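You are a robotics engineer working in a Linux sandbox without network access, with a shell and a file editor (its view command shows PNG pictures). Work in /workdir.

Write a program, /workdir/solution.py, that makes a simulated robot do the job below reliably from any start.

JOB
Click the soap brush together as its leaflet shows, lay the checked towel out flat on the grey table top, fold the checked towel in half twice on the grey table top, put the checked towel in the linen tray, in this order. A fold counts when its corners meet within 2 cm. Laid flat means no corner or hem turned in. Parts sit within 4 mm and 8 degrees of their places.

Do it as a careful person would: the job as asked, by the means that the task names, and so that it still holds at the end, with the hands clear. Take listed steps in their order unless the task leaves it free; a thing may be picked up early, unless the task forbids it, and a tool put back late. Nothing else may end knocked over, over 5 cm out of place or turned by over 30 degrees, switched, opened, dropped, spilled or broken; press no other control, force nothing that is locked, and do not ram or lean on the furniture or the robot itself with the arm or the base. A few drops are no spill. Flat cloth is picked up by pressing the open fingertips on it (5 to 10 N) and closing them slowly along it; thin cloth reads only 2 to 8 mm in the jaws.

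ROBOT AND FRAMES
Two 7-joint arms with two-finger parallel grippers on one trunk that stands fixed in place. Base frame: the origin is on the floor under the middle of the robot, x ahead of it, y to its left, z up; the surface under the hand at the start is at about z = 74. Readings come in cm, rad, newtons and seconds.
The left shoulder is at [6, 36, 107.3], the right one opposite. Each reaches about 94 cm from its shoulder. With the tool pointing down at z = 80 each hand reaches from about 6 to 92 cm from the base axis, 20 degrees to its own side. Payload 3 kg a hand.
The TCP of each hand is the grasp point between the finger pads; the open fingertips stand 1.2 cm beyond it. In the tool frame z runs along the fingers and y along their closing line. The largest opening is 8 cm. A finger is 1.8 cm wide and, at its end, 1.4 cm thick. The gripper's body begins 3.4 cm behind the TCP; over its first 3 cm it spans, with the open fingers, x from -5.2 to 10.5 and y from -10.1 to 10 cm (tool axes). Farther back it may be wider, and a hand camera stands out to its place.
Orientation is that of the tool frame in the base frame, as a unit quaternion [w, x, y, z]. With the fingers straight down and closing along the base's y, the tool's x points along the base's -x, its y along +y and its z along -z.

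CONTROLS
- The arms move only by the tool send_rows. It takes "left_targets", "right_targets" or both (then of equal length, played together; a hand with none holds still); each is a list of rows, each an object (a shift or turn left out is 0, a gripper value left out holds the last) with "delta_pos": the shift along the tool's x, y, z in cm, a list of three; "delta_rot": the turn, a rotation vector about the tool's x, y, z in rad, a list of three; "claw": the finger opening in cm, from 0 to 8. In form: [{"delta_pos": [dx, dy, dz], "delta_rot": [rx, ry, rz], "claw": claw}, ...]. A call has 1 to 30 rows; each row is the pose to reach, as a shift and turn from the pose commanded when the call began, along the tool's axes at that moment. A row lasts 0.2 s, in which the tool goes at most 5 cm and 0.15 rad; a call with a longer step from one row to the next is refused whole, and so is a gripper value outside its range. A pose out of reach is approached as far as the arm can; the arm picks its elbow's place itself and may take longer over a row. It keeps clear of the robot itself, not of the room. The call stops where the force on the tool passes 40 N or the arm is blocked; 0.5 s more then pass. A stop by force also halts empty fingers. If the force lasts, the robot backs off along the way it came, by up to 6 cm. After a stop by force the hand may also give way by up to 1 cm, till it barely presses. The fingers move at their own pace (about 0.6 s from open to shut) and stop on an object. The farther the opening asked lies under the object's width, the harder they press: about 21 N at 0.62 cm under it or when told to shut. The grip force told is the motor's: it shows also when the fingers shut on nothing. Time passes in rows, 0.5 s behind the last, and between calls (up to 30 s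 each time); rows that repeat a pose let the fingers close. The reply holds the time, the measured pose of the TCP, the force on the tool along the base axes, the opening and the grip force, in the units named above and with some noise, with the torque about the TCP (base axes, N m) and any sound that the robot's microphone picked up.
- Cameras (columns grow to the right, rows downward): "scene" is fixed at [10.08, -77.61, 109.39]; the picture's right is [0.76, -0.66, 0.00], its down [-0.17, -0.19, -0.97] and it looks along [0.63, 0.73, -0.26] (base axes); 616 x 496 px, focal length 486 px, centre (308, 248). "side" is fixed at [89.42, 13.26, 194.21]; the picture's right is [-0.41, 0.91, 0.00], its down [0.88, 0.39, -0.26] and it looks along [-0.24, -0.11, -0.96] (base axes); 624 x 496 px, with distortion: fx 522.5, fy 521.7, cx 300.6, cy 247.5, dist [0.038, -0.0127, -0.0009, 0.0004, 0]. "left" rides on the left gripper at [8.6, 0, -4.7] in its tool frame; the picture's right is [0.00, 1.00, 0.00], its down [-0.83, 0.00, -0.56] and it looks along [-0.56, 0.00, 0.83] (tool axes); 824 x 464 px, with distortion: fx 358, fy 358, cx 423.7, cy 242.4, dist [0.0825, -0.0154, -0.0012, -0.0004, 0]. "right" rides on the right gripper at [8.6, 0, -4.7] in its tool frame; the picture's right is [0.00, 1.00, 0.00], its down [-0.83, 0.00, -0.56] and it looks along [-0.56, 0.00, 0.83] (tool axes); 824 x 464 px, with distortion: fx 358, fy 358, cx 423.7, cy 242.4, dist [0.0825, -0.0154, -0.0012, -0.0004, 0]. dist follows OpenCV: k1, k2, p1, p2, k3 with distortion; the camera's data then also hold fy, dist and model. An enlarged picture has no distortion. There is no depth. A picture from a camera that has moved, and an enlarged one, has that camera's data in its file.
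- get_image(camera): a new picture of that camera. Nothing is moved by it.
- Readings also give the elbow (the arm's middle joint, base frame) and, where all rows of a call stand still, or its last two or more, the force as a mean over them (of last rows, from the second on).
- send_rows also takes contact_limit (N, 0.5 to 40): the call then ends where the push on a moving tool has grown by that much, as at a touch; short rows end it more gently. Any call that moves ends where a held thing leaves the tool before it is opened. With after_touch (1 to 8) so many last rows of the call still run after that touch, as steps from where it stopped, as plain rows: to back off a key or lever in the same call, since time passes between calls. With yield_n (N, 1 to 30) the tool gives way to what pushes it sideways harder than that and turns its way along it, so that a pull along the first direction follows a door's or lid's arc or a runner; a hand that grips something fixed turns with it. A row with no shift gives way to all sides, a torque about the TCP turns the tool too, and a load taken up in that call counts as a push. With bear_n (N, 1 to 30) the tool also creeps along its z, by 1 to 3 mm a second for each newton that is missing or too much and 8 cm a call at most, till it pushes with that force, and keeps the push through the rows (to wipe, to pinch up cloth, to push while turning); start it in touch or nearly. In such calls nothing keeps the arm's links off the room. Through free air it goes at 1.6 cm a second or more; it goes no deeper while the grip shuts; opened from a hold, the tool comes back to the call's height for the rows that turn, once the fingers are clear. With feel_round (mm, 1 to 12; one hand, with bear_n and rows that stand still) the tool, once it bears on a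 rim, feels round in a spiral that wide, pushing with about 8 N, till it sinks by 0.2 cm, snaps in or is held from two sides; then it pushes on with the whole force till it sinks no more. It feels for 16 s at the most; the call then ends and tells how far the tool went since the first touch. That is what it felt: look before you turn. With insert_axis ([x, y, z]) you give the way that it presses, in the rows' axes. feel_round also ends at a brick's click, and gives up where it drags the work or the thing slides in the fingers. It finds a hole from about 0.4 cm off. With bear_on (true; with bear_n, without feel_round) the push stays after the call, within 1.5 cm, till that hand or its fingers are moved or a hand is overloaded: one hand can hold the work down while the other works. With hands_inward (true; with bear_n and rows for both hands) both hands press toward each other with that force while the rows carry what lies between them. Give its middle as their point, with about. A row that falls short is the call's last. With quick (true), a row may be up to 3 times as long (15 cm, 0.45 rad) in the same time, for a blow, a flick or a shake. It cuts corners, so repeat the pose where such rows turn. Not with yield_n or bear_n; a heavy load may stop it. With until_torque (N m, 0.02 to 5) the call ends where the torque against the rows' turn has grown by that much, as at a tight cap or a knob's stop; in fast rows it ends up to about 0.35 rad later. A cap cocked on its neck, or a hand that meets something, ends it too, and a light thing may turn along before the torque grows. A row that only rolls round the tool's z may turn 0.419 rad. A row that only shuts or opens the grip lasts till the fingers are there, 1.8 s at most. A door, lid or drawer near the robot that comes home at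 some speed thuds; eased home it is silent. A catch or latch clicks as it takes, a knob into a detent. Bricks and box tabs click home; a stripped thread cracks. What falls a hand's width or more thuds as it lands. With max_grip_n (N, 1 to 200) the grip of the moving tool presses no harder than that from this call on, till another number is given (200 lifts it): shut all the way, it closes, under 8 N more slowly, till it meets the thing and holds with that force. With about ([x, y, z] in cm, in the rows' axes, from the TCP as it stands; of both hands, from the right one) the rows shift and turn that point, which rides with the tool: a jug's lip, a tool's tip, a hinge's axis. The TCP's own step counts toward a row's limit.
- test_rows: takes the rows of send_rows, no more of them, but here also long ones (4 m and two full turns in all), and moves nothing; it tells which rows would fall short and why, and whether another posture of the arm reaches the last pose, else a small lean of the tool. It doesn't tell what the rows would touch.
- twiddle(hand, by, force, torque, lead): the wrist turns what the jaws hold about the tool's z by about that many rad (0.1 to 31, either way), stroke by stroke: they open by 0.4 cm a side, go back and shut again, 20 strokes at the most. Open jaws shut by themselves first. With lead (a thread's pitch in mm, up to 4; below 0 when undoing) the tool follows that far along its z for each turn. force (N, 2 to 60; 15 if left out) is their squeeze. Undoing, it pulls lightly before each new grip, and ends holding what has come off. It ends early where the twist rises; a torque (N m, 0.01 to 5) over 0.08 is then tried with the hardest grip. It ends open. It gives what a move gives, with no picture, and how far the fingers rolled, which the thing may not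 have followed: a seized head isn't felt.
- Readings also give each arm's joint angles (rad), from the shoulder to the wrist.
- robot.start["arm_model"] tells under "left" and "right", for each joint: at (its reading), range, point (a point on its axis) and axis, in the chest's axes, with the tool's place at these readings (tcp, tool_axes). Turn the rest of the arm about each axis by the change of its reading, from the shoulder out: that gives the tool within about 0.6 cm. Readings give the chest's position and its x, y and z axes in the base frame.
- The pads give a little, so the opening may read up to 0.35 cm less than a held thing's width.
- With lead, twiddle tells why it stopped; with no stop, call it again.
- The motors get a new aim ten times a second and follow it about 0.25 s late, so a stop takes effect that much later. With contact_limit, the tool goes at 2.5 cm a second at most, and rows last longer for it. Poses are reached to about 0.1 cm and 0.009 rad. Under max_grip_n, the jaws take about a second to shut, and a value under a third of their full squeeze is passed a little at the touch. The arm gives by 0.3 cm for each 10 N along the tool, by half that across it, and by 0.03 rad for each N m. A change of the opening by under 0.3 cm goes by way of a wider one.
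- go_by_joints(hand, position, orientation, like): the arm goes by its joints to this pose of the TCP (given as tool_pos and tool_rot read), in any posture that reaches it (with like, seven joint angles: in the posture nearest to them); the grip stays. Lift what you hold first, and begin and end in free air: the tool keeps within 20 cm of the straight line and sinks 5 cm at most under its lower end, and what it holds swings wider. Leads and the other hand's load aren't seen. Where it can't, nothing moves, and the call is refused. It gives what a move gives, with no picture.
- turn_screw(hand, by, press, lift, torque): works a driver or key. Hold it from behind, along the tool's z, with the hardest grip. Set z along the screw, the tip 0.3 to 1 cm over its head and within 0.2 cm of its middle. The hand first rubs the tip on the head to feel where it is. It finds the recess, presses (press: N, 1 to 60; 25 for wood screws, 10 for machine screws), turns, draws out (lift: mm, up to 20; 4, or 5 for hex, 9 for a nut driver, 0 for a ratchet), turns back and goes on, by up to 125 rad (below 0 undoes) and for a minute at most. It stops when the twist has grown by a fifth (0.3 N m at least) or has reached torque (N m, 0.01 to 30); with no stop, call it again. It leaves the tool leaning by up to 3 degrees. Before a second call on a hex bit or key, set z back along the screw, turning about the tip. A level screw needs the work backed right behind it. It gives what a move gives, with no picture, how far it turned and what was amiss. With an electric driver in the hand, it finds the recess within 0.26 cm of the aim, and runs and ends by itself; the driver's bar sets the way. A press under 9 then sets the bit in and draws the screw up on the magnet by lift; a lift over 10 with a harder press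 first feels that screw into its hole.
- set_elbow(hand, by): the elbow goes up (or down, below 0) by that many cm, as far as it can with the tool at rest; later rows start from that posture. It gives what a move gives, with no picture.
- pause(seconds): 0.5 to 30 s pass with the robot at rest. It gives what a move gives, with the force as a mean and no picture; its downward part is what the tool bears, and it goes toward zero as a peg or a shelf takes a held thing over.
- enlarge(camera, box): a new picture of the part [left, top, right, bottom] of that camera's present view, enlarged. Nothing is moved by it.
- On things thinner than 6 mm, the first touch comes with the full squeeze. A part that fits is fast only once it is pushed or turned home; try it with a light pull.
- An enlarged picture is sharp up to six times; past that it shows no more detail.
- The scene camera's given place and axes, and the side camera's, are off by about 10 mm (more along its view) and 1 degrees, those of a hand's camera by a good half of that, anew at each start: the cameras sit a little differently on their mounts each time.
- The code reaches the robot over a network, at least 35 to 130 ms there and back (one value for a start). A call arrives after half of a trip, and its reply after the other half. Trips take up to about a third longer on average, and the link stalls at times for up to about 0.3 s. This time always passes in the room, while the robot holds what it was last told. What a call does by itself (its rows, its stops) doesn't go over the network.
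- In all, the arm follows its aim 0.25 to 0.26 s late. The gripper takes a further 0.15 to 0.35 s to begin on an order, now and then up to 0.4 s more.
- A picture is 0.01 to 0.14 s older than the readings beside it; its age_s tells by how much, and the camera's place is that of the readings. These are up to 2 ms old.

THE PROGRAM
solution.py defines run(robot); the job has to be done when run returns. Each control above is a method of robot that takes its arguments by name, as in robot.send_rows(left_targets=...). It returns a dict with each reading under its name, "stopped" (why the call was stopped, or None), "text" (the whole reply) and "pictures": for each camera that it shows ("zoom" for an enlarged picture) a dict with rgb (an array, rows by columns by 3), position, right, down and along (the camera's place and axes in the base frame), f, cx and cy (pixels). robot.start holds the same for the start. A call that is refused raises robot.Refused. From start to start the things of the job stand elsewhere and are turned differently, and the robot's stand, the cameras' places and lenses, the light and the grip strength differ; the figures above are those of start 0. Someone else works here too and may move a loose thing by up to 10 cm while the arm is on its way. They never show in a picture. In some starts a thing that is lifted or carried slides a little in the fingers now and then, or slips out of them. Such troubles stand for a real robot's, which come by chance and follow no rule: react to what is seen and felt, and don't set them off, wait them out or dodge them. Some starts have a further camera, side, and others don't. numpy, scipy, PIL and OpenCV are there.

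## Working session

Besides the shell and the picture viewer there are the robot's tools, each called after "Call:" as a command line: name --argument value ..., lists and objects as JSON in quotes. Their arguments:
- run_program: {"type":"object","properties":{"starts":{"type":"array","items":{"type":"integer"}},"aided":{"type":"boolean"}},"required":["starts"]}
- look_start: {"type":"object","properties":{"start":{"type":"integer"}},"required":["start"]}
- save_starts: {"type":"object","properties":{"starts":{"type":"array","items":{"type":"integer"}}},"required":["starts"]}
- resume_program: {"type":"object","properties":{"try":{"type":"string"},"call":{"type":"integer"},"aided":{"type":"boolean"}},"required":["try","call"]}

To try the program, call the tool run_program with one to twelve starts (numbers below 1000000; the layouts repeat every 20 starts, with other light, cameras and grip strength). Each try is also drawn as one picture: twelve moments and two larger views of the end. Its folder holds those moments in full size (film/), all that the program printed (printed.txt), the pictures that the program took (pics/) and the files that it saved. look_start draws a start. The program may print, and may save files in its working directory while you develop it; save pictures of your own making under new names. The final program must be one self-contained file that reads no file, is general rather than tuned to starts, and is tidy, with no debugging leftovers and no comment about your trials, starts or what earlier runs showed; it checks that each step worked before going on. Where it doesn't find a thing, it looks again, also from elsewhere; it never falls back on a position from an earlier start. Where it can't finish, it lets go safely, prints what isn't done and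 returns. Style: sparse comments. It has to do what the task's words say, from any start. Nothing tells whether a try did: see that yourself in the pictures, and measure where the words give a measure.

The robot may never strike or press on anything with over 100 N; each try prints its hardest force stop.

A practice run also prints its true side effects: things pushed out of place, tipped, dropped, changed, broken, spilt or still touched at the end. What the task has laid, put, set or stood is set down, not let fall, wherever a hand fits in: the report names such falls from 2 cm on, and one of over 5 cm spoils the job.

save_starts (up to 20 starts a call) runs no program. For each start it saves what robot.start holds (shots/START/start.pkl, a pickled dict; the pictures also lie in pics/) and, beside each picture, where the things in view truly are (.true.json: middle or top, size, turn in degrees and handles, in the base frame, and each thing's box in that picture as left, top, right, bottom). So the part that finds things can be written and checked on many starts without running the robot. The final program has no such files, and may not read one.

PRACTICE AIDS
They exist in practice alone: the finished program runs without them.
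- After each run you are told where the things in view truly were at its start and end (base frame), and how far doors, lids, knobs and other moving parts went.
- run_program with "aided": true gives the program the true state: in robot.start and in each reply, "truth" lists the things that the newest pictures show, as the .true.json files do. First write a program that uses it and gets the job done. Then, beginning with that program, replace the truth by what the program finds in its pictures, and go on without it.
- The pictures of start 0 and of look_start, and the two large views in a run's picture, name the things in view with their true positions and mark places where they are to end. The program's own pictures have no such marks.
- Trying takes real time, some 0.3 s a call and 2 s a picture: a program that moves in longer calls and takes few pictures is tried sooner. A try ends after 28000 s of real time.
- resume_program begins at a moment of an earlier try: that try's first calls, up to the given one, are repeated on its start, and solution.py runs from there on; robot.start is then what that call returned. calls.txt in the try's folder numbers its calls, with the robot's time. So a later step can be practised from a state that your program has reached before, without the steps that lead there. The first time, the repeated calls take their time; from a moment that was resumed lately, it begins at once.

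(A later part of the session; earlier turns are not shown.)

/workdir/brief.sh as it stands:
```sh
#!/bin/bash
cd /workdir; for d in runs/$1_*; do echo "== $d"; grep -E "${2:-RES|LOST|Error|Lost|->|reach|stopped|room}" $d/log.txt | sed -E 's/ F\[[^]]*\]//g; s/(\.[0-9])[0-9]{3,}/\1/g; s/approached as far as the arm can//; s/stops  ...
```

Call:
run_program --starts '[0,4,6,9,17,19]' --aided true

```text
start 0: the program ran to its end; ended at 182 s after 138 calls; force stops 0; side effects: none; picture: runs/024_start0/film.png
truly, at the start (base frame, cm): brush dish middle [67.5, 29.7, 75.0], turned 58.0 degrees; bristle head middle [55.7, 48.4, 76.1], turned 150.0 degrees; brush seal middle [65.6, 45.6, 74.9], turned -81.0 degrees; soap chamber middle [46.5, 46.3, 76.2], turned 35.0 degrees; push top middle [47.4, 16.8, 74.9], turned 119.0 degrees; checked towel middle [63.9, 3.9, 75.8], its own corners [[53.0, 9.6, 74.1], [64.1, 10.3, 74.2], [66.4, 9.8, 74.1], [68.1, -10.3, 74.1]], 23% lying open; grey table top top [72.7, 5.2, 74.0], turned -90.0 degrees; linen tray top [72.1, -29.3, 74.6], turned -92.0 degrees; ring rest middle [65.6, 45.6, 74.3], turned -81.0 degrees
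truly, at the end (base frame, cm): brush dish middle [67.7, 29.8, 75.0], turned 58.0 degrees; bristle head middle [67.6, 29.9, 76.9], turned 149.0 degrees; brush seal middle [67.7, 29.8, 77.9], turned -77.0 degrees; soap chamber middle [67.6, 29.9, 80.4], turned 35.0 degrees; push top middle [67.6, 29.9, 82.9], turned 119.0 degrees; checked towel middle [63.9, 3.9, 75.8], its own corners [[53.0, 9.6, 74.1], [64.1, 10.3, 74.2], [66.4, 9.8, 74.1], [68.1, -10.3, 74.1]], 23% lying open; grey table top top [72.7, 5.2, 74.0], turned -90.0 degrees; linen tray top [72.1, -29.3, 74.6], turned -92.0 degrees; ring rest middle [65.6, 45.8, 74.3], turned -81.0 degrees; soap brush leaflet middle [89.8, 25.8, 87.3], turned -86.0 degrees

start 4: the program ran to its end; ended at 113 s after 92 calls; force stops 0; side effects: none; picture: runs/024_start4/film.png
truly, at the start (base frame, cm): brush dish middle [63.4, 21.5, 75.0], turned 88.0 degrees; bristle head middle [53.5, 21.8, 76.1], turned -37.0 degrees; brush seal middle [78.5, 33.5, 74.9], turned -71.0 degrees; soap chamber middle [78.4, 17.1, 76.2], turned 43.0 degrees; push top middle [53.9, 32.2, 74.9], turned -134.0 degrees; checked towel middle [63.7, -10.8, 75.8], its own corners [[57.9, 0.3, 74.1], [67.0, -5.0, 74.1], [70.3, -6.8, 74.5], [52.8, -26.2, 74.3]], 25% lying open; grey table top top [77.8, -4.8, 74.0], turned -90.0 degrees; linen tray top [78.8, -36.9, 74.6], turned -101.0 degrees; linen tray middle [78.8, -36.9, 75.4], turned -101.0 degrees; ring rest middle [78.5, 33.5, 74.3], turned -71.0 degrees
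truly, at the end (base frame, cm): brush dish middle [63.1, 21.3, 75.0], turned 89.0 degrees; bristle head middle [63.1, 21.1, 76.9], turned -34.0 degrees; brush seal middle [63.1, 21.1, 77.9], turned -73.0 degrees; soap chamber middle [63.1, 21.1, 80.4], turned 42.0 degrees; push top middle [63.1, 21.1, 82.9], turned -134.0 degrees; checked towel middle [63.7, -10.8, 75.8], its own corners [[57.9, 0.3, 74.1], [67.0, -5.0, 74.1], [70.3, -6.8, 74.5], [52.8, -26.2, 74.3]], 25% lying open; grey table top top [77.8, -4.8, 74.0], turned -90.0 degrees; linen tray top [78.8, -36.9, 74.6], turned -101.0 degrees; ring rest middle [78.5, 33.5, 74.3], turned -71.0 degrees; soap brush leaflet middle [97.0, 17.6, 87.3], turned -89.0 degrees

start 6: the program ran to its end; ended at 115 s after 84 calls; force stops 0; side effects: none; picture: runs/024_start6/film.png
truly, at the start (base frame, cm): brush dish middle [84.9, 29.7, 75.0], turned -11.0 degrees; bristle head middle [71.8, 30.5, 76.1], turned 73.0 degrees; brush seal middle [79.2, 40.6, 74.9], turned -115.0 degrees; soap chamber middle [58.2, 37.7, 76.2], turned -156.0 degrees; push top middle [58.7, 20.5, 74.9], turned 173.0 degrees; checked towel middle [70.1, -0.8, 75.8], its own corners [[67.8, 10.9, 74.1], [75.4, 3.3, 74.2], [78.1, 2.9, 74.1], [57.5, -7.1, 74.1]], 23% lying open; grey table top top [82.7, 0.2, 74.0], turned -90.0 degrees; linen tray top [83.0, -31.9, 74.6], turned -93.0 degrees; ring rest middle [79.2, 40.6, 74.3], turned -115.0 degrees; linen tray middle [83.0, -31.9, 75.4], turned -93.0 degrees
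truly, at the end (base frame, cm): brush dish middle [85.5, 29.4, 75.0], turned -14.0 degrees; bristle head middle [85.3, 29.5, 76.9], turned 79.0 degrees; brush seal middle [85.3, 29.5, 77.9], turned -87.0 degrees; soap chamber middle [85.3, 29.5, 80.3], turned -155.0 degrees; push top middle [85.3, 29.5, 82.9], turned 175.0 degrees; checked towel middle [70.1, -0.8, 75.8], its own corners [[67.8, 10.9, 74.1], [75.4, 3.3, 74.2], [78.1, 2.9, 74.1], [57.5, -7.1, 74.1]], 23% lying open; grey table top top [82.7, 0.2, 74.0], turned -90.0 degrees; linen tray top [83.0, -31.9, 74.6], turned -93.0 degrees; soap brush leaflet middle [102.5, 24.2, 87.3], turned -89.0 degrees; ring rest middle [79.3, 40.7, 74.3], turned -115.0 degrees; dish drainer leaflet middle [98.4, 22.2, 54.3], turned -90.0 degrees

start 9: the program ran to its end; ended at 102 s after 83 calls; force stops 0; side effects: none; picture: runs/024_start9/film.png
truly, at the start (base frame, cm): brush dish middle [69.4, 16.3, 75.0], turned -177.0 degrees; bristle head middle [49.9, 16.4, 76.1], turned -153.0 degrees; brush seal middle [69.3, 36.1, 74.9], turned -78.0 degrees; soap chamber middle [52.7, 44.7, 76.2], turned 112.0 degrees; push top middle [70.3, 43.9, 74.9], turned 4.0 degrees; checked towel middle [61.4, -4.0, 75.8], its own corners [[50.8, 1.8, 74.1], [61.3, 1.5, 74.1], [64.9, 2.1, 74.1], [58.9, -11.8, 76.1]], 23% lying open; grey table top top [72.7, 0.2, 74.0], turned -90.0 degrees; linen tray top [71.8, -31.1, 74.6], turned -83.0 degrees; ring rest middle [69.3, 36.1, 74.3], turned -78.0 degrees; linen tray middle [71.8, -31.1, 75.4], turned -83.0 degrees
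truly, at the end (base frame, cm): brush dish middle [69.5, 16.3, 75.0], turned -177.0 degrees; bristle head middle [69.6, 16.3, 76.9], turned -153.0 degrees; brush seal middle [69.7, 16.3, 77.9], turned -88.0 degrees; soap chamber middle [69.6, 16.3, 80.4], turned 112.0 degrees; push top middle [69.6, 16.3, 82.9], turned 38.0 degrees; checked towel middle [61.4, -4.0, 75.8], its own corners [[50.8, 1.8, 74.1], [61.3, 1.5, 74.1], [64.9, 2.1, 74.1], [58.9, -11.8, 76.1]], 23% lying open; grey table top top [72.7, 0.2, 74.0], turned -90.0 degrees; linen tray top [71.8, -31.1, 74.6], turned -83.0 degrees; soap brush leaflet middle [88.7, 21.3, 87.3], turned -94.0 degrees; ring rest middle [69.4, 35.7, 74.3], turned -78.0 degrees

start 17: the program ran to its end; ended at 100 s after 85 calls; force stops 0; side effects: none; picture: runs/024_start17/film.png
truly, at the start (base frame, cm): brush dish middle [73.2, 23.5, 75.0], turned -95.0 degrees; bristle head middle [54.5, 17.8, 76.1], turned 143.0 degrees; brush seal middle [85.6, 38.4, 74.9], turned -89.0 degrees; soap chamber middle [59.7, 34.0, 76.2], turned 148.0 degrees; push top middle [66.3, 13.4, 74.9], turned -175.0 degrees; checked towel middle [64.7, -4.4, 76.1], its own corners [[61.7, 7.0, 74.1], [68.6, -0.7, 74.2], [70.2, -0.5, 74.6], [58.1, -3.2, 74.7]], 20% lying open; grey table top top [77.8, -4.8, 74.0], turned -90.0 degrees; linen tray top [67.7, -40.3, 74.6], turned -91.0 degrees; linen tray middle [67.7, -40.3, 75.4], turned -91.0 degrees; ring rest middle [85.6, 38.4, 74.3], turned -89.0 degrees
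truly, at the end (base frame, cm): brush dish middle [73.2, 23.3, 75.0], turned -95.0 degrees; bristle head middle [73.4, 23.3, 76.9], turned 142.0 degrees; brush seal middle [73.4, 23.2, 77.9], turned -94.0 degrees; soap chamber middle [73.4, 23.3, 80.4], turned 149.0 degrees; push top middle [73.4, 23.3, 82.9], turned 152.0 degrees; checked towel middle [64.7, -4.4, 76.1], its own corners [[61.7, 7.0, 74.1], [68.6, -0.7, 74.2], [70.2, -0.5, 74.6], [58.1, -3.2, 74.7]], 20% lying open; grey table top top [77.8, -4.8, 74.0], turned -90.0 degrees; linen tray top [67.7, -40.3, 74.6], turned -91.0 degrees; ring rest middle [85.6, 38.3, 74.3], turned -89.0 degrees; soap brush leaflet middle [93.9, 7.3, 87.3], turned -90.0 degrees
truly, parts that move: door lever turns from 0 (shut) to 40 (open) degrees: -0 at the start, -0 to -0 on the way, -0 at the end

start 19: the program ran to its end; ended at 122 s after 98 calls; force stops 0; side effects: none; picture: runs/024_start19/film.png
truly, at the start (base frame, cm): brush dish middle [82.0, 11.7, 75.0], turned 114.0 degrees; bristle head middle [58.4, 31.6, 76.1], turned -90.0 degrees; brush seal middle [83.3, 28.8, 74.9], turned -125.0 degrees; soap chamber middle [70.7, 13.5, 76.2], turned 113.0 degrees; push top middle [62.0, 24.0, 74.9], turned 41.0 degrees; checked towel middle [72.6, -1.7, 75.9], its own corners [[69.1, 10.2, 74.1], [76.8, 2.4, 74.1], [79.7, -0.7, 74.1], [63.7, -15.9, 74.1]], 24% lying open; grey table top top [82.8, -4.8, 74.0], turned -90.0 degrees; linen tray top [73.9, -39.5, 74.6], turned -94.0 degrees; linen tray middle [73.9, -39.5, 75.4], turned -94.0 degrees; ring rest middle [83.3, 28.8, 74.3], turned -125.0 degrees
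truly, at the end (base frame, cm): brush dish middle [82.0, 11.7, 75.0], turned 114.0 degrees; bristle head middle [81.9, 11.6, 76.9], turned -95.0 degrees; brush seal middle [81.9, 11.6, 77.9], turned -101.0 degrees; soap chamber middle [81.9, 11.6, 80.4], turned 171.0 degrees; push top middle [81.9, 11.6, 82.9], turned 43.0 degrees; checked towel middle [72.6, -1.7, 75.9], its own corners [[69.1, 10.2, 74.1], [76.8, 2.4, 74.1], [79.7, -0.7, 74.1], [63.7, -15.9, 74.1]], 24% lying open; grey table top top [82.8, -4.8, 74.0], turned -90.0 degrees; linen tray top [73.9, -39.5, 74.6], turned -94.0 degrees; soap brush leaflet middle [102.6, 13.0, 87.3], turned -92.0 degrees; ring rest middle [83.2, 28.7, 74.3], turned -125.0 degrees; dish drainer leaflet middle [98.4, 17.2, 54.3], turned -90.0 degrees
```

```bash
cd /workdir; ./brief.sh 024 'RES|stopped|Error|Failed|> (bef|touch|felt|tamp|sits|LOST)|reach' 150 | sed 's/   > //' | tr '\n' '|' | sed 's/==/\n==/g; s/  */ /g'
```

```text
== runs/024_start0|before grip head [0.03 0. ] 0.86 3.12|29 [43|30.2] hover<put_on l:[60.6,41.4,84.5] w0.01 g16 stopped in row 8 (left hand): the held thing left the tool; the commanded pose is now the measu|LOST the head slipped out|sits head [-0.8 0.63] 0.29|before grip head [ 0.04 -0.01] 0.87 3.14|touch head [-0.07 -0.07 0.05] |sits head [-0.11 -0.05] 0.9|before grip seal [-0.01 0.01] 0.79 0.46|touch seal [-0.09 0.03 1.72] |tamp [0.15 0. 0.64]|tamp [ 0.02 -0.04 1.41]|tamp [-0.04 -0.06 0.45]|sits seal 5.4 5.34 3.63|before grip chamber [0.01 0. ] 0.78 1.49|touch chamber [0.1 0.04 0.16] |110 [144|147.5] put_on<mount l:[67.7,29.9,80.8] w5.07 g21 the left tool went since the first touch: [0.01, -0.01, -0.06] heard: snap stopped in row 5 |felt chamber [0.12 0.03 0.05] snap|sits chamber [0.09 0.04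] 0.79|before grip push top [-0.05 -0.03] 0.81 0.32|touch push top [0.02 0.02 0.25] snap|sits push top [-0.17 -0.09] 0.75|RES brush True [67.7 29.8 75. ] [-0.1, 0.1, -0.05]/0 [0.0, 0.0, 0.0]/0 [-0.1, 0.1, 0.0]/0 [-0.1, 0.1, -0.05]/0|
== runs/024_start17|before grip head [0.01 0.01] 0.81 2.97|touch head [-0.15 -0.19 -0.12] |sits head [-0.2 -0.31] 0.89|before grip seal [-0.09 -0.05] 0.78 0.43|touch seal [ 0.06 -0.05 1.75] |tamp [-0.03 -0.07 0.49]|sits seal 5.55 5.42 3.75|before grip chamber [-0.01 0.01] 0.72 1.28|touch chamber [ 0.29 0.13 -0.03] |66 [93|78.3] put_on<mount l:[73.5,23.3,80.7] w5.06 g44 the left tool went since the first touch: [0.0, 0.02, -0.07] heard: snap stopped in row 5 (left|felt chamber [ 0.3 0.15 -0.14] snap|sits chamber [0.23 0.16] 0.72|before grip push top [0.03 0.03] 0.81 0.37|touch push top [ 0.09 -0. 0.54] |80 [112|97.2] put_on<mount l:[73.4,23.2,83.5] w3.46 g44 the left tool went since the first touch: [-0.1, 0.06, -0.45] heard: snap stopped in row 5 (le|felt push top [-0.04 0.12 -0.03] snap|sits push top [ 0.01 -0.11] 0.76|RES brush True [73.2 23.3 75. ] [0.2, 0.0, -0.05]/0 [0.2, -0.1, 0.0]/0 [0.2, 0.0, 0.0]/0 [0.2, 0.0, -0.05]/0|
== runs/024_start19|before grip head [-1.93 -1.54] 0.12 3.01|LOST the head was missed|LOST the head is not where it was|before grip head [0.01 0. ] 0.83 3.1|touch head [ 0.03 -0. 0.04] |sits head [ 0.01 -0.01] 0.89|before grip seal [ 0.07 -0.03] 0.81 0.4|touch seal [-0.04 -0.08 1.75] |tamp [ 0.02 -0.01 0.52]|sits seal 5.46 5.35 3.66|before grip chamber [ 0.07 -0.03] 0.74 1.45|touch chamber [-0.02 0.08 0.08] snap|sits chamber [-0.11 0.05] 0.79|before grip push top [-0.09 0.03] 0.81 0.37|touch push top [-0.04 0.01 0.26] snap|sits push top [-0.16 -0.07] 0.77|RES brush True [82. 11.7 75. ] [-0.1, -0.1, -0.05]/0 [-0.1, -0.1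, 0.0]/0 [-0.1, -0.1, 0.0]/0 [-0.1, -0.1, -0.05]/0|
== runs/024_start4|before grip head [-0.05 0. ] 0.79 3.11|touch head [ 0.12 -0.08 0.03] |sits head [ 0.08 -0.16] 0.88|before grip seal [-0.07 -0.04] 0.79 0.43|touch seal [ 0.01 -0.01 1.7 ] |tamp [0.2 0.07 0.66]|tamp [-0.14 -0.07 0.47]|sits seal 5.29 5.21 3.5|before grip chamber [-0.01 0.01] 0.75 1.52|touch chamber [0.07 0.07 0.74] |73 [100|91.3] put_on<mount l:[63.3,21.2,80.9] w5.1 g23 the left tool went since the first touch: [0.05, 0.02, -0.08] heard: snap stopped in row 5 (lef|felt chamber [0.11 0.04 0.11] snap|sits chamber [ 0.07 -0.29] 0.77|before grip push top [-0.04 -0.03] 0.83 0.26|touch push top [-0.1 -0.1 0.32] |87 [118|109.5] put_on<mount l:[63.1,21.1,83.4] w3.51 g23 the left tool went since the first touch: [0.05, 0.0, -0.1] heard: snap stopped in row 5 (lef|felt push top [-0.04 -0.11 -0.15] snap|sits push top [-0.04 -0.08] 0.76|RES brush True [63.1 21.3 75. ] [0.0, -0.2, -0.05]/0 [0.0, -0.2, 0.0]/0 [0.0, -0.2, 0.0]/0 [0.0, -0.2, -0.05]/0|
== runs/024_start6|before grip head [-0.08 -0.03] 0.75 3.12|touch head [0.12 0.02 0.07] |sits head [ 0.07 -0.05] 0.9|before grip seal [-0.09 0.03] 0.81 0.48|touch seal [0.07 0.02 1.77] |tamp [0.06 0.03 0.5 ]|sits seal 5.34 5.24 3.6|before grip chamber [-0.03 0. ] 0.78 1.56|touch chamber [0.07 0.12 0.16] snap|sits chamber [-0.07 -0.19] 0.78|before grip push top [-0.16 -0.03] 0.76 0.24|touch push top [0.19 0.03 0.36] |felt push top [ 0.1 0.22 -0.29] snap, pop|sits push top [0.12 0.01] 0.76|RES brush True [85.5 29.4 75. ] [-0.2, 0.1, -0.05]/0 [-0.2, 0.1, 0.0]/0 [-0.2, 0.1, -0.1]/0 [-0.2, 0.1, -0.05]/0|
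== runs/024_start9|before grip head [0.01 0. ] 0.81 3.14|touch head [0.1 0.02 0.01] |sits head [0.03 0.01] 0.89|before grip seal [-0.07 -0.01] 0.78 0.31|touch seal [-0.07 0.06 1.71] |tamp [ 0.06 -0.02 0.47]|sits seal 5.52 5.42 3.87|before grip chamber [0.05 0.01] 0.72 1.36|touch chamber [-0.05 0.05 -0.07] snap|sits chamber [-0.05 -0.08] 0.74|before grip push top [-0.05 0.04] 0.81 0.24|touch push top [ 0.06 -0. -0.1 ] snap|sits push top [-0.01 0.01] 0.77|RES brush True [69.5 16.3 75. ] [0.1, 0.0, -0.05]/0 [0.2, 0.0, 0.0]/0 [0.1, 0.0, 0.0]/0 [0.1, 0.0, -0.05]/0|
```

```bash
cd /workdir && ls && wc -l src/*.py dev.py && cat src/a_base.py src/b_cam.py src/c_site.py
```

```text
__pycache__
brief.sh
cache
dev.py
lay.py
mont.py
pics
runs
shots
show.sh
solution.py
src
start0
summ.py
t1.py
t2.py
t3.py
t4.py
t5.py
t6.py
v
  199 src/a_base.py
  228 src/b_cam.py
   55 src/c_site.py
  162 src/d_find.py
   95 src/e_cloth.py
  236 src/f_brush.py
  271 src/g_towel.py
  179 dev.py
 1425 total
import functools
import itertools
import math

import cv2
import numpy as np
from scipy import ndimage, optimize
from scipy.spatial.transform import Rotation

HANDS = ("left", "right")
OTHER = {"left": "right", "right": "left"}
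SIDE = {"left": 1.0, "right": -1.0}
DOWN = np.diag([-1.0, 1.0, -1.0])
UP = np.array([0.0, 0.0, 1.0])
TABLE = 74.0
TIP = 1.2
ARM_LENGTH, WRIST_OFFSET, WRIST_BACK = 71.9, 8.8, 20.7
WRIST_PLAY = 2.7
CAMERA, CAMERA_AXIS = np.array([8.6, 0.0, -4.7]), np.array([-0.563, 0.0, 0.826])


class Failed(Exception):
    """A step could not be done."""


class Lost(Exception):
    """A thing is not where it was seen, or not held as planned; the step can be tried again."""


def unit(v):
    v = np.asarray(v, float)
    return v / np.maximum(np.linalg.norm(v, axis=-1, keepdims=True), 1e-9)


def dist(a, b):
    return float(np.linalg.norm(np.asarray(a, float) - np.asarray(b, float)))


def at(xy, z):
    return np.array([xy[0], xy[1], z], float)


def heading(angle):
    return np.array([math.cos(angle), math.sin(angle)])


def bearing(v):
    return math.atan2(v[1], v[0])


def left_of(v):
    return np.array([-v[1], v[0]])


def frame(angle):
    """Columns: the direction at this bearing and the one to its left."""
    return np.column_stack([heading(angle), left_of(heading(angle))])


def lattice(xs, ys, zs):
    return np.array(list(itertools.product(xs, ys, zs)), float)


def circle(radius, z, count=48):
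    return np.array([at(radius * heading(a), z) for a in np.arange(count) * 2 * math.pi / count])


def resampled(path, run, steps):
    return np.column_stack([np.interp(steps, run, c) for c in path.T])


def lengths_along(path):
    return np.concatenate([[0], np.cumsum(np.linalg.norm(np.diff(path, axis=0), axis=1))])


def wrap(angle, period=2 * math.pi):
    return (angle + period / 2) % period - period / 2


def turn(vector):
    return Rotation.from_rotvec(np.asarray(vector, float)).as_matrix()


def rotvec(matrix):
    return Rotation.from_matrix(matrix).as_rotvec()


def down(yaw=0.0, pitch=0.0):
    """Fingers down, turned by yaw; a positive pitch swings the tips ahead."""
    return turn([0, 0, yaw]) @ turn([0, -pitch, 0]) @ DOWN


class Arms:
    """Moves both hands to poses given in the base frame."""

    def __init__(self, robot):
        self.robot = robot
        self.last = robot.start
        self.heard = ""
        chest = np.array(robot.start["chest position"], float)
        self.shoulder = {h: chest + robot.start["arm_model"][h]["point"][0] for h in HANDS}

    def pos(self, hand):
        return np.array(self.last[hand + "_tool_pos"], float)

    def rot(self, hand):
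        w, x, y, z = self.last[hand + "_tool_rot"]
        return Rotation.from_quat([x, y, z, w]).as_matrix()

    def pose(self, hand):
        return self.pos(hand), self.rot(hand)

    def width(self, hand):
        return float(self.last[hand + "_gripper_width"])

    def force(self, hand):
        return np.array(self.last.get(hand + "_mean force", self.last[hand + "_contact_force"]), float)

    def slack(self, hand, position, rotation):
        """How far the arm is from being stretched at this pose."""
        arm = np.asarray(position, float) - WRIST_BACK * rotation[:, 2] - self.shoulder[hand]
        along = arm @ rotation[:, 2]
        return ARM_LENGTH - math.hypot(along, math.sqrt(arm @ arm - along ** 2) - WRIST_OFFSET)

    def leaned(self, hand, position, rotation, spare=2.0):
        """The pose with the tool leaned outward just enough to reach it."""
        axis = unit(np.cross(np.asarray(position, float) - self.shoulder[hand], UP))
        for lean in np.arange(0, 1.1, 0.03):
            tilted = turn(lean * axis) @ rotation
            if self.slack(hand, position, tilted) > spare:
                break
        return np.asarray(position, float), tilted

    def wrist(self, hand, position, yaw):
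        """How far the last joint is from the middle of its range when the tool is turned to this yaw."""
        return wrap(yaw - bearing(position[:2] - self.shoulder[hand][:2]) + SIDE[hand] * math.pi / 4)

    def way(self, hand, start, end):
        """The poses from one to another, turning the way round that the wrist allows."""
        ends = []
        for position, rotation in (start, end):
            tilt = unit(np.cross(-UP, rotation[:, 2])) * math.acos(np.clip(-rotation[2, 2], -1, 1))
            yaw = bearing(-(turn(-tilt) @ rotation)[:, 0])
            ends.append(np.array([*position, *tilt, self.wrist(hand, position, yaw) - self.wrist(hand, position, 0)]))

        def pose(share):
            v = ends[0] + share * (ends[1] - ends[0])
            return v[:3], turn(v[3:6]) @ down(v[6])

        return pose

    def send(self, rows, **options):
        """Plays rows of (position, rotation, opening or None); returns why they stopped, if they did."""
        count = max(len(r) for r in rows.values())
        for first in range(0, count, 30):
            targets = {}
            for hand, poses in rows.items():
                p0, r0 = self.pose(hand) if first == 0 else poses[first - 1][:2]
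                if dist(p0, self.pos(hand)) > 1.0:
                    return "out of reach"
                targets[hand + "_targets"] = out = []
                for p, r, claw in poses[first:first + 30]:
                    out.append({"delta_pos": (r0.T @ (p - p0)).tolist(), "delta_rot": rotvec(r0.T @ r).tolist()})
                    if claw is not None:
                        out[-1]["claw"] = float(np.clip(claw, 0, 8))
            self.last = self.robot.send_rows(**targets, **options)
            self.heard += str(self.last.get("heard", ""))
            if self.last["stopped"]:
                return self.last["stopped"]
        return None

    def move(self, *legs, speed=22.0, spin=0.7, claw=None, hold=0, **options):
        """Each leg maps hands to a position or to (position, rotation); the legs run one after another."""
        hands = [h for h in HANDS if any(h in leg for leg in legs)]
        now = {h: self.pose(h) for h in hands}
        rows = {h: [] for h in hands}
        for leg in legs:
            goal = dict(now)
            for h, g in leg.items():
                goal[h] = (np.asarray(g[0], float), g[1]) if isinstance(g, tuple) else (np.asarray(g, float), now[h][1])
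            ways = {h: self.way(h, now[h], goal[h]) for h in hands}
            seconds = 0.01
            for way in ways.values():
                for (p0, r0), (p1, r1) in itertools.pairwise(map(way, np.linspace(0, 1, 7))):
                    seconds = max(seconds, 6 * dist(p0, p1) / speed, 6 * np.linalg.norm(rotvec(r0.T @ r1)) / spin)
            steps = math.ceil(seconds / 0.2)
            for h in hands:
                rows[h] += [(*ways[h](k / steps), (claw or {}).get(h)) for k in range(1, steps + 1)]
            now = goal
        return self.send({h: r + [r[-1]] * hold for h, r in rows.items()}, **options)

    def go(self, hand, *stops, claw=None, **options):
        return self.move(*({hand: s} for s in stops), claw={hand: claw}, **options)

    def grip(self, hands, *openings, **options):
        return self.send({h: [(*self.pose(h), w) for w in openings] for h in hands}, **options)

    def wait(self, seconds):
        self.last = self.robot.pause(seconds=seconds)


class View:
    """A picture with the place of its camera; mount corrects that place (shift and turn, camera axes)."""

    def __init__(self, picture, mount=None):
        self.rgb = np.asarray(picture["rgb"], np.uint8)
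        self.lens = np.array([[picture["f"], 0, picture["cx"] - 0.5],
                              [0, picture.get("fy", picture["f"]), picture["cy"] - 0.5], [0, 0, 1]], float)
        self.warp = np.array(picture.get("dist", np.zeros(5)), float)
        self.told = (np.array(picture["position"], float),
                     np.array([picture["right"], picture["down"], picture["along"]], float).T)
        self.clear = np.ones(self.rgb.shape[:2], np.uint8)
        self.remount(np.zeros(6) if mount is None else mount)

    def remount(self, mount):
        self.eye = self.told[0] + self.told[1] @ mount[:3]
        self.axes = self.told[1] @ turn(mount[3:])

    def pixels(self, points):
        q = (np.asarray(points, float) - self.eye) @ self.axes
        x, y = (np.clip(q[..., i] / np.maximum(q[..., 2], 1e-3), -1.5, 1.5) for i in (0, 1))
        k1, k2, p1, p2, k3 = self.warp
        rr = x * x + y * y
        gain = 1 + rr * (k1 + rr * (k2 + rr * k3))
        u = x * gain + 2 * p1 * x * y + p2 * (rr + 2 * x * x)
        v = y * gain + p1 * (rr + 2 * y * y) + 2 * p2 * x * y
        return np.stack([self.lens[0, 0] * u + self.lens[0, 2], self.lens[1, 1] * v + self.lens[1, 2]], -1)

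    def own_rays(self, pixels):
        flat = cv2.undistortPointsIter(np.asarray(pixels, float).reshape(-1, 1, 2), self.lens, self.warp, None, None,
                                       (cv2.TERM_CRITERIA_COUNT, 20, 0)).reshape(-1, 2)
        rays = np.column_stack([flat, np.ones(len(flat))])
        return rays / np.linalg.norm(rays, axis=1, keepdims=True)

    def rays(self, pixels):
        return self.own_rays(pixels) @ self.axes.T

    def hide(self, points):
        """Marks the outline of a convex body as not to be looked at."""
        if ((points - self.eye) @ self.axes[:, 2]).min() > 0.5:
            cv2.fillConvexPoly(self.clear, cv2.convexHull(self.pixels(points).astype(np.int32)), 0)

    def tones(self):
        return np.dstack(tones(self.rgb))

    def sample(self, points):
        """The tones at a table of points, and whether each is in sight."""
        uv = self.pixels(points).astype(np.float32).reshape(-1, points.shape[-2], 2)
        return (cv2.remap(self.tones, uv, None, cv2.INTER_LINEAR, borderMode=cv2.BORDER_REPLICATE).reshape(points.shape),
                cv2.remap(self.clear, uv, None, cv2.INTER_NEAREST).reshape(points.shape[:-1]) > 0)

    def edges(self, points, outward, tone=None):
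        """For each row of points, how plainly an edge runs along it (at most 1), and the share of it in sight."""
        (inside, a), (outside, b) = self.sample(points - outward), self.sample(points + outward)
        step = 10 * np.linalg.norm(inside - outside, axis=-1) if tone is None else (inside - outside) @ np.array(tone)
        seen = a & b
        return (seen * step / (1 + np.abs(step))).sum(-1) / np.maximum(seen.sum(-1), 0.5 * seen.shape[-1]), seen.mean(-1)

    def slide(self, point, z):
        """The point at height z on the line of sight through the given one."""
        ray = np.asarray(point, float) - self.eye
        return self.eye + ray * ((z - self.eye[2]) / ray[..., 2:])


def meet(eyes, rays):
    """The points nearest to bundles of lines; both arrays are (points, lines, 3)."""
    across = np.eye(3) - rays[..., :, None] * rays[..., None, :]
    return np.linalg.solve(across.sum(1) + 1e-9 * np.eye(3), (across @ eyes[..., None]).sum(1))[..., 0]


def match_features(views):
    """Pairs of sight lines to the same spots: (view, view, own ray, own ray) as arrays."""
    sift = cv2.SIFT_create(900, contrastThreshold=0.025)
    found = []
    for view in views:
        keys, codes = sift.detectAndCompute(cv2.cvtColor(view.rgb, cv2.COLOR_RGB2GRAY), None)
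        found.append((view.own_rays(np.array([k.pt for k in keys]) - 0.25), codes) if len(keys) > 9 else None)
    pairs = []
    for i, j in itertools.combinations([k for k, f in enumerate(found) if f], 2):
        base = unit(views[j].eye - views[i].eye)
        normals = np.cross(base, found[i][0] @ views[i].axes.T)
        normals /= np.linalg.norm(normals, axis=1, keepdims=True)
        near = (np.abs(normals @ (found[j][0] @ views[j].axes.T).T) < 0.06).astype(np.uint8)
        for two in cv2.BFMatcher().knnMatch(found[i][1], found[j][1], 2, near):
            if len(two) == 2 and two[0].distance < 0.7 * two[1].distance:
                pairs.append((i, j, found[i][0][two[0].queryIdx], found[j][0][two[0].trainIdx]))
    return [np.array(column) for column in zip(*pairs)]


def fit_mounts(views, owners):
    """Finds how the hand cameras sit, so that sight lines meet. Returns the mounts and the points seen."""
    pairs = match_features(views)
    if not pairs or len(pairs[0]) < 60:
        raise Failed("the hand cameras see too little to be aligned")
    index = np.column_stack(pairs[:2])
    own = np.stack(pairs[2:], 1)

    def lines(x):
        for view, hand in zip(views, owners):
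            view.remount(x[:6] if hand == "left" else x[6:])
        axes = np.array([v.axes for v in views])[index]
        return np.array([v.eye for v in views])[index], (axes @ own[..., None])[..., 0]

    def gaps(x):
        eyes, rays = lines(x)
        base = eyes[:, 1] - eyes[:, 0]
        n0, n1 = np.cross(base, rays[:, 0]), np.cross(base, rays[:, 1])
        return 358 * (n0 * rays[:, 1]).sum(1) / np.sqrt((n0 ** 2).sum(1) + (n1 ** 2).sum(1))

    prior = 0.3 / np.tile([0.5, 0.5, 0.5, 0.01, 0.01, 0.01], 2)
    x = np.zeros(12)
    for scale in (3.0, 1.0, 0.4):
        x = optimize.least_squares(lambda v: np.concatenate([gaps(v), prior * v]), x, loss="cauchy", f_scale=scale,
                                   x_scale=1 / prior, max_nfev=15).x
    eyes, rays = lines(x)
    sound = (np.abs(gaps(x)) < 0.7) & ((rays[:, 0] * rays[:, 1]).sum(1) < 0.99)
    return {"left": x[:6], "right": x[6:]}, meet(eyes[sound], rays[sound])


class Plan:
    """A picture redrawn on a level plane as seen from above, x upward and y to the left."""

    def __init__(self, view, middle, half, z, cell=0.1):
        self.view, self.z, self.cell = view, z, cell
        self.origin = np.asarray(middle, float)[:2] + half
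        rows, cols = np.mgrid[:int(2 * half[0] / cell), :int(2 * half[1] / cell)]
        self.xy = np.stack([self.origin[0] - cell * rows, self.origin[1] - cell * cols], -1)
        uv = view.pixels(np.dstack([self.xy, np.full(rows.shape, z)])).astype(np.float32)
        self.rgb = cv2.remap(view.rgb, uv, None, cv2.INTER_LINEAR, borderMode=cv2.BORDER_REPLICATE)
        self.seen = cv2.remap(view.clear, uv, None, cv2.INTER_NEAREST) > 0

    def place(self, pixels):
        return self.origin - self.cell * np.asarray(pixels, float)[..., ::-1]

    def pixel(self, places):
        return ((self.origin - np.asarray(places, float)[..., :2]) / self.cell)[..., ::-1]

    def sample(self, layer, places):
        p = self.pixel(places)
        return ndimage.map_coordinates(np.asarray(layer, np.float32), [p[..., 1], p[..., 0]], order=1)


def disc(radius):
    size = 2 * int(round(radius)) + 1
    return cv2.getStructuringElement(cv2.MORPH_ELLIPSE, (size, size))


def clearance(mask):
    """Each pixel's distance from the mask."""
    return cv2.distanceTransform((~mask).astype(np.uint8), cv2.DIST_L2, 5)


def closed(mask, radius):
    return clearance(clearance(mask) > radius) > radius


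def opened(mask, radius):
    return cv2.morphologyEx(mask.astype(np.uint8), cv2.MORPH_OPEN, disc(radius)) > 0


def blobs(mask, least=1):
    """The connected pieces of a mask, largest first."""
    count, labels, stats, _ = cv2.connectedComponentsWithStats(mask.astype(np.uint8))
    order = sorted(range(1, count), key=lambda k: -stats[k, cv2.CC_STAT_AREA])
    return [labels == k for k in order[:25] if stats[k, cv2.CC_STAT_AREA] >= least]


def blur(layer, sigma):
    return cv2.GaussianBlur(np.asarray(layer, np.float32), (0, 0), sigma)


def tones(rgb, sigma=0.8):
    """Brightness, greenness and warmth on a log scale, on which shading changes only the first."""
    r, g, b = np.moveaxis(np.log(blur(rgb, sigma) + 3), -1, 0)
    return (r + g + b) / 3, g - (r + b) / 2, r - b


def spread_over(layer, known, sigma):
    """A smooth continuation of a layer from where it is known."""
    small = [cv2.resize(np.float32(a), None, fx=0.125, fy=0.125, interpolation=cv2.INTER_AREA)
             for a in (layer * known, known)]
    level = float(np.median(layer[known])) if known.any() else float(np.median(layer))
    field = (blur(small[0], sigma / 8) + 1e-3 * level) / (blur(small[1], sigma / 8) + 1e-3)
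    return cv2.resize(field, layer.shape[::-1])


class Eyes:
    """Takes pictures with the hand cameras."""

    SIGHT = unit([-0.44, 0.0, 0.90])

    def __init__(self, robot, arms):
        self.robot, self.arms = robot, arms
        self.mounts = {h: np.zeros(6) for h in HANDS}
        self.first = {h: (robot.start["pictures"][h], *arms.pose(h)) for h in HANDS}

    def pose_for(self, hand, target, distance, yaw=0.0, pitch=-0.45):
        """A pose from which the target is seen clear of the fingers, from as steep as the arm allows."""
        for lean in np.arange(pitch, 0.9, 0.05):
            rotation = down(yaw, lean)
            position = np.asarray(target, float) - rotation @ (CAMERA + distance * self.SIGHT)
            if self.arms.slack(hand, position, rotation) > 3.0:
                break
        return position, rotation

    def look(self, hand, points=None):
        """A view from this hand, enlarged to the given points if there are any."""
        position, rotation = self.arms.pose(hand)
        if points is None:
            picture = self.robot.get_image(camera=hand)["pictures"][hand]
        else:
            picture, p0, r0 = self.first[hand]
            uv = View(picture, self.mounts[hand]).pixels((points - position) @ rotation @ r0.T + p0)
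            size = np.array(picture["rgb"].shape[1::-1])
            low = np.clip(uv.min(0), 0, size - 80)
            high = np.clip(uv.max(0), low + 80, size)
            picture = self.robot.enlarge(camera=hand, box=[int(v) for v in (*low, *high)])["pictures"]["zoom"]
        view = View(picture, self.mounts[hand])
        for side in (-1, 1):
            inner = self.arms.width(hand) / 2 - 0.2
            finger = np.vstack([lattice((-1.1, 1.1), (inner, inner + 1.9), (-0.5, TIP + 0.1)),
                                lattice((-1.3, 1.3), (inner, inner + 3.6), (-3.4,))])
            view.hide(finger * [1, side, 1] @ rotation.T + position)
        position, rotation = self.arms.pose(OTHER[hand])
        view.hide(lattice((-5, 5), (-10.5, 10.5), (-12, -3)) @ rotation.T + position)
        return view


TRAY_HALF, TRAY_RIM, TRAY_FLOOR = np.array([15.25, 11.25]), 2.8, 0.6
REST_HALF, REST_HEIGHT = np.array([3.7, 2.2]), 0.7
LEAFLET_HALF, LEAFLET_HEIGHT, LEAFLET_LEAN = 21.0, 26.5, math.radians(30)
HAND_BODY = np.vstack([lattice((-3.2, 0, 3.2), np.linspace(-10.1, 10.1, 7), (-3.4, -10)),
                       lattice((-5.2,), (-4, 0, 4), (-4, -9)),
                       lattice((7, 10.5), (-1.6, 1.6), (-3.4, -8)),
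                       lattice((-5, 5), (-5, 5), (-15, -22))])


def box_gap(excess):
    """The distance from a box, given how far a point lies beyond each pair of its faces."""
    return np.linalg.norm(np.maximum(excess, 0), axis=-1) + np.minimum(excess.max(-1), 0)


class Site:
    """The table and what stands on it. Boxes are (middle, bearing), posts are (middle, radius, height)."""

    def __init__(self, front, left, tray, leaflet):
        self.front, self.left, self.tray, self.leaflet = front, left, tray, leaflet
        self.rest = None
        self.posts = {}

    def on_table(self, xy):
        return (xy[..., 0] > self.front - 0.6) & (xy[..., 1] < self.left + 0.6)

    def gaps(self, points, but=()):
        """Each point's distance from the nearest thing on the table."""
        xy, height = points[..., :2], points[..., 2:] - TABLE
        excess = [np.concatenate([np.linalg.norm(xy - place, axis=-1, keepdims=True) - radius, height - top], -1)
                  for name, (place, radius, top) in self.posts.items() if name not in but]
        for name, box, half, top in (("tray", self.tray, TRAY_HALF, TRAY_RIM), ("rest", self.rest, REST_HALF, REST_HEIGHT)):
            if box and name not in but:
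                excess.append(np.concatenate([np.abs((xy - box[0]) @ frame(box[1])) - half, height - top], -1))
        local = (xy - self.leaflet[0]) @ frame(self.leaflet[1])
        face = height * math.sin(LEAFLET_LEAN) - local[..., :1] * math.cos(LEAFLET_LEAN)
        excess.append(np.concatenate([face, np.abs(local[..., 1:]) - LEAFLET_HALF, height - LEAFLET_HEIGHT], -1))
        return np.min([box_gap(e) for e in excess], axis=0)

    def room_for(self, position, rotation, opening, but=()):
        """The hand's distance from the things on the table, and that of its body from the table."""
        fingers = np.vstack([lattice((-0.9, 0.9), (-opening / 2 - 1.4, 0, opening / 2 + 1.4), (TIP,)),
                             lattice((-1, 1), (-opening / 2 - 2.8, opening / 2 + 2.8), (-2,))])
        body = HAND_BODY @ rotation.T + position
        return min(self.gaps(np.vstack([body, fingers @ rotation.T + position]), but).min(), body[:, 2].min() - TABLE)

    def screen(self, view):
        """Hides the leaflet and the posts in a view."""
        for place, radius, top in self.posts.values():
            view.hide(at(place, TABLE) + np.vstack([circle(radius + 0.6, 0), circle(min(radius, 2.7) + 0.6, top)]))
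        back = LEAFLET_HEIGHT * math.tan(LEAFLET_LEAN)
        view.hide(np.array([at(self.leaflet[0] + frame(self.leaflet[1]) @ [x, side * (LEAFLET_HALF + 0.7)], TABLE + z)
                            for x, z in ((-0.5, 0), (20, 0), (back - 0.5, LEAFLET_HEIGHT + 0.7)) for side in (-1, 1)]))
        return view
```

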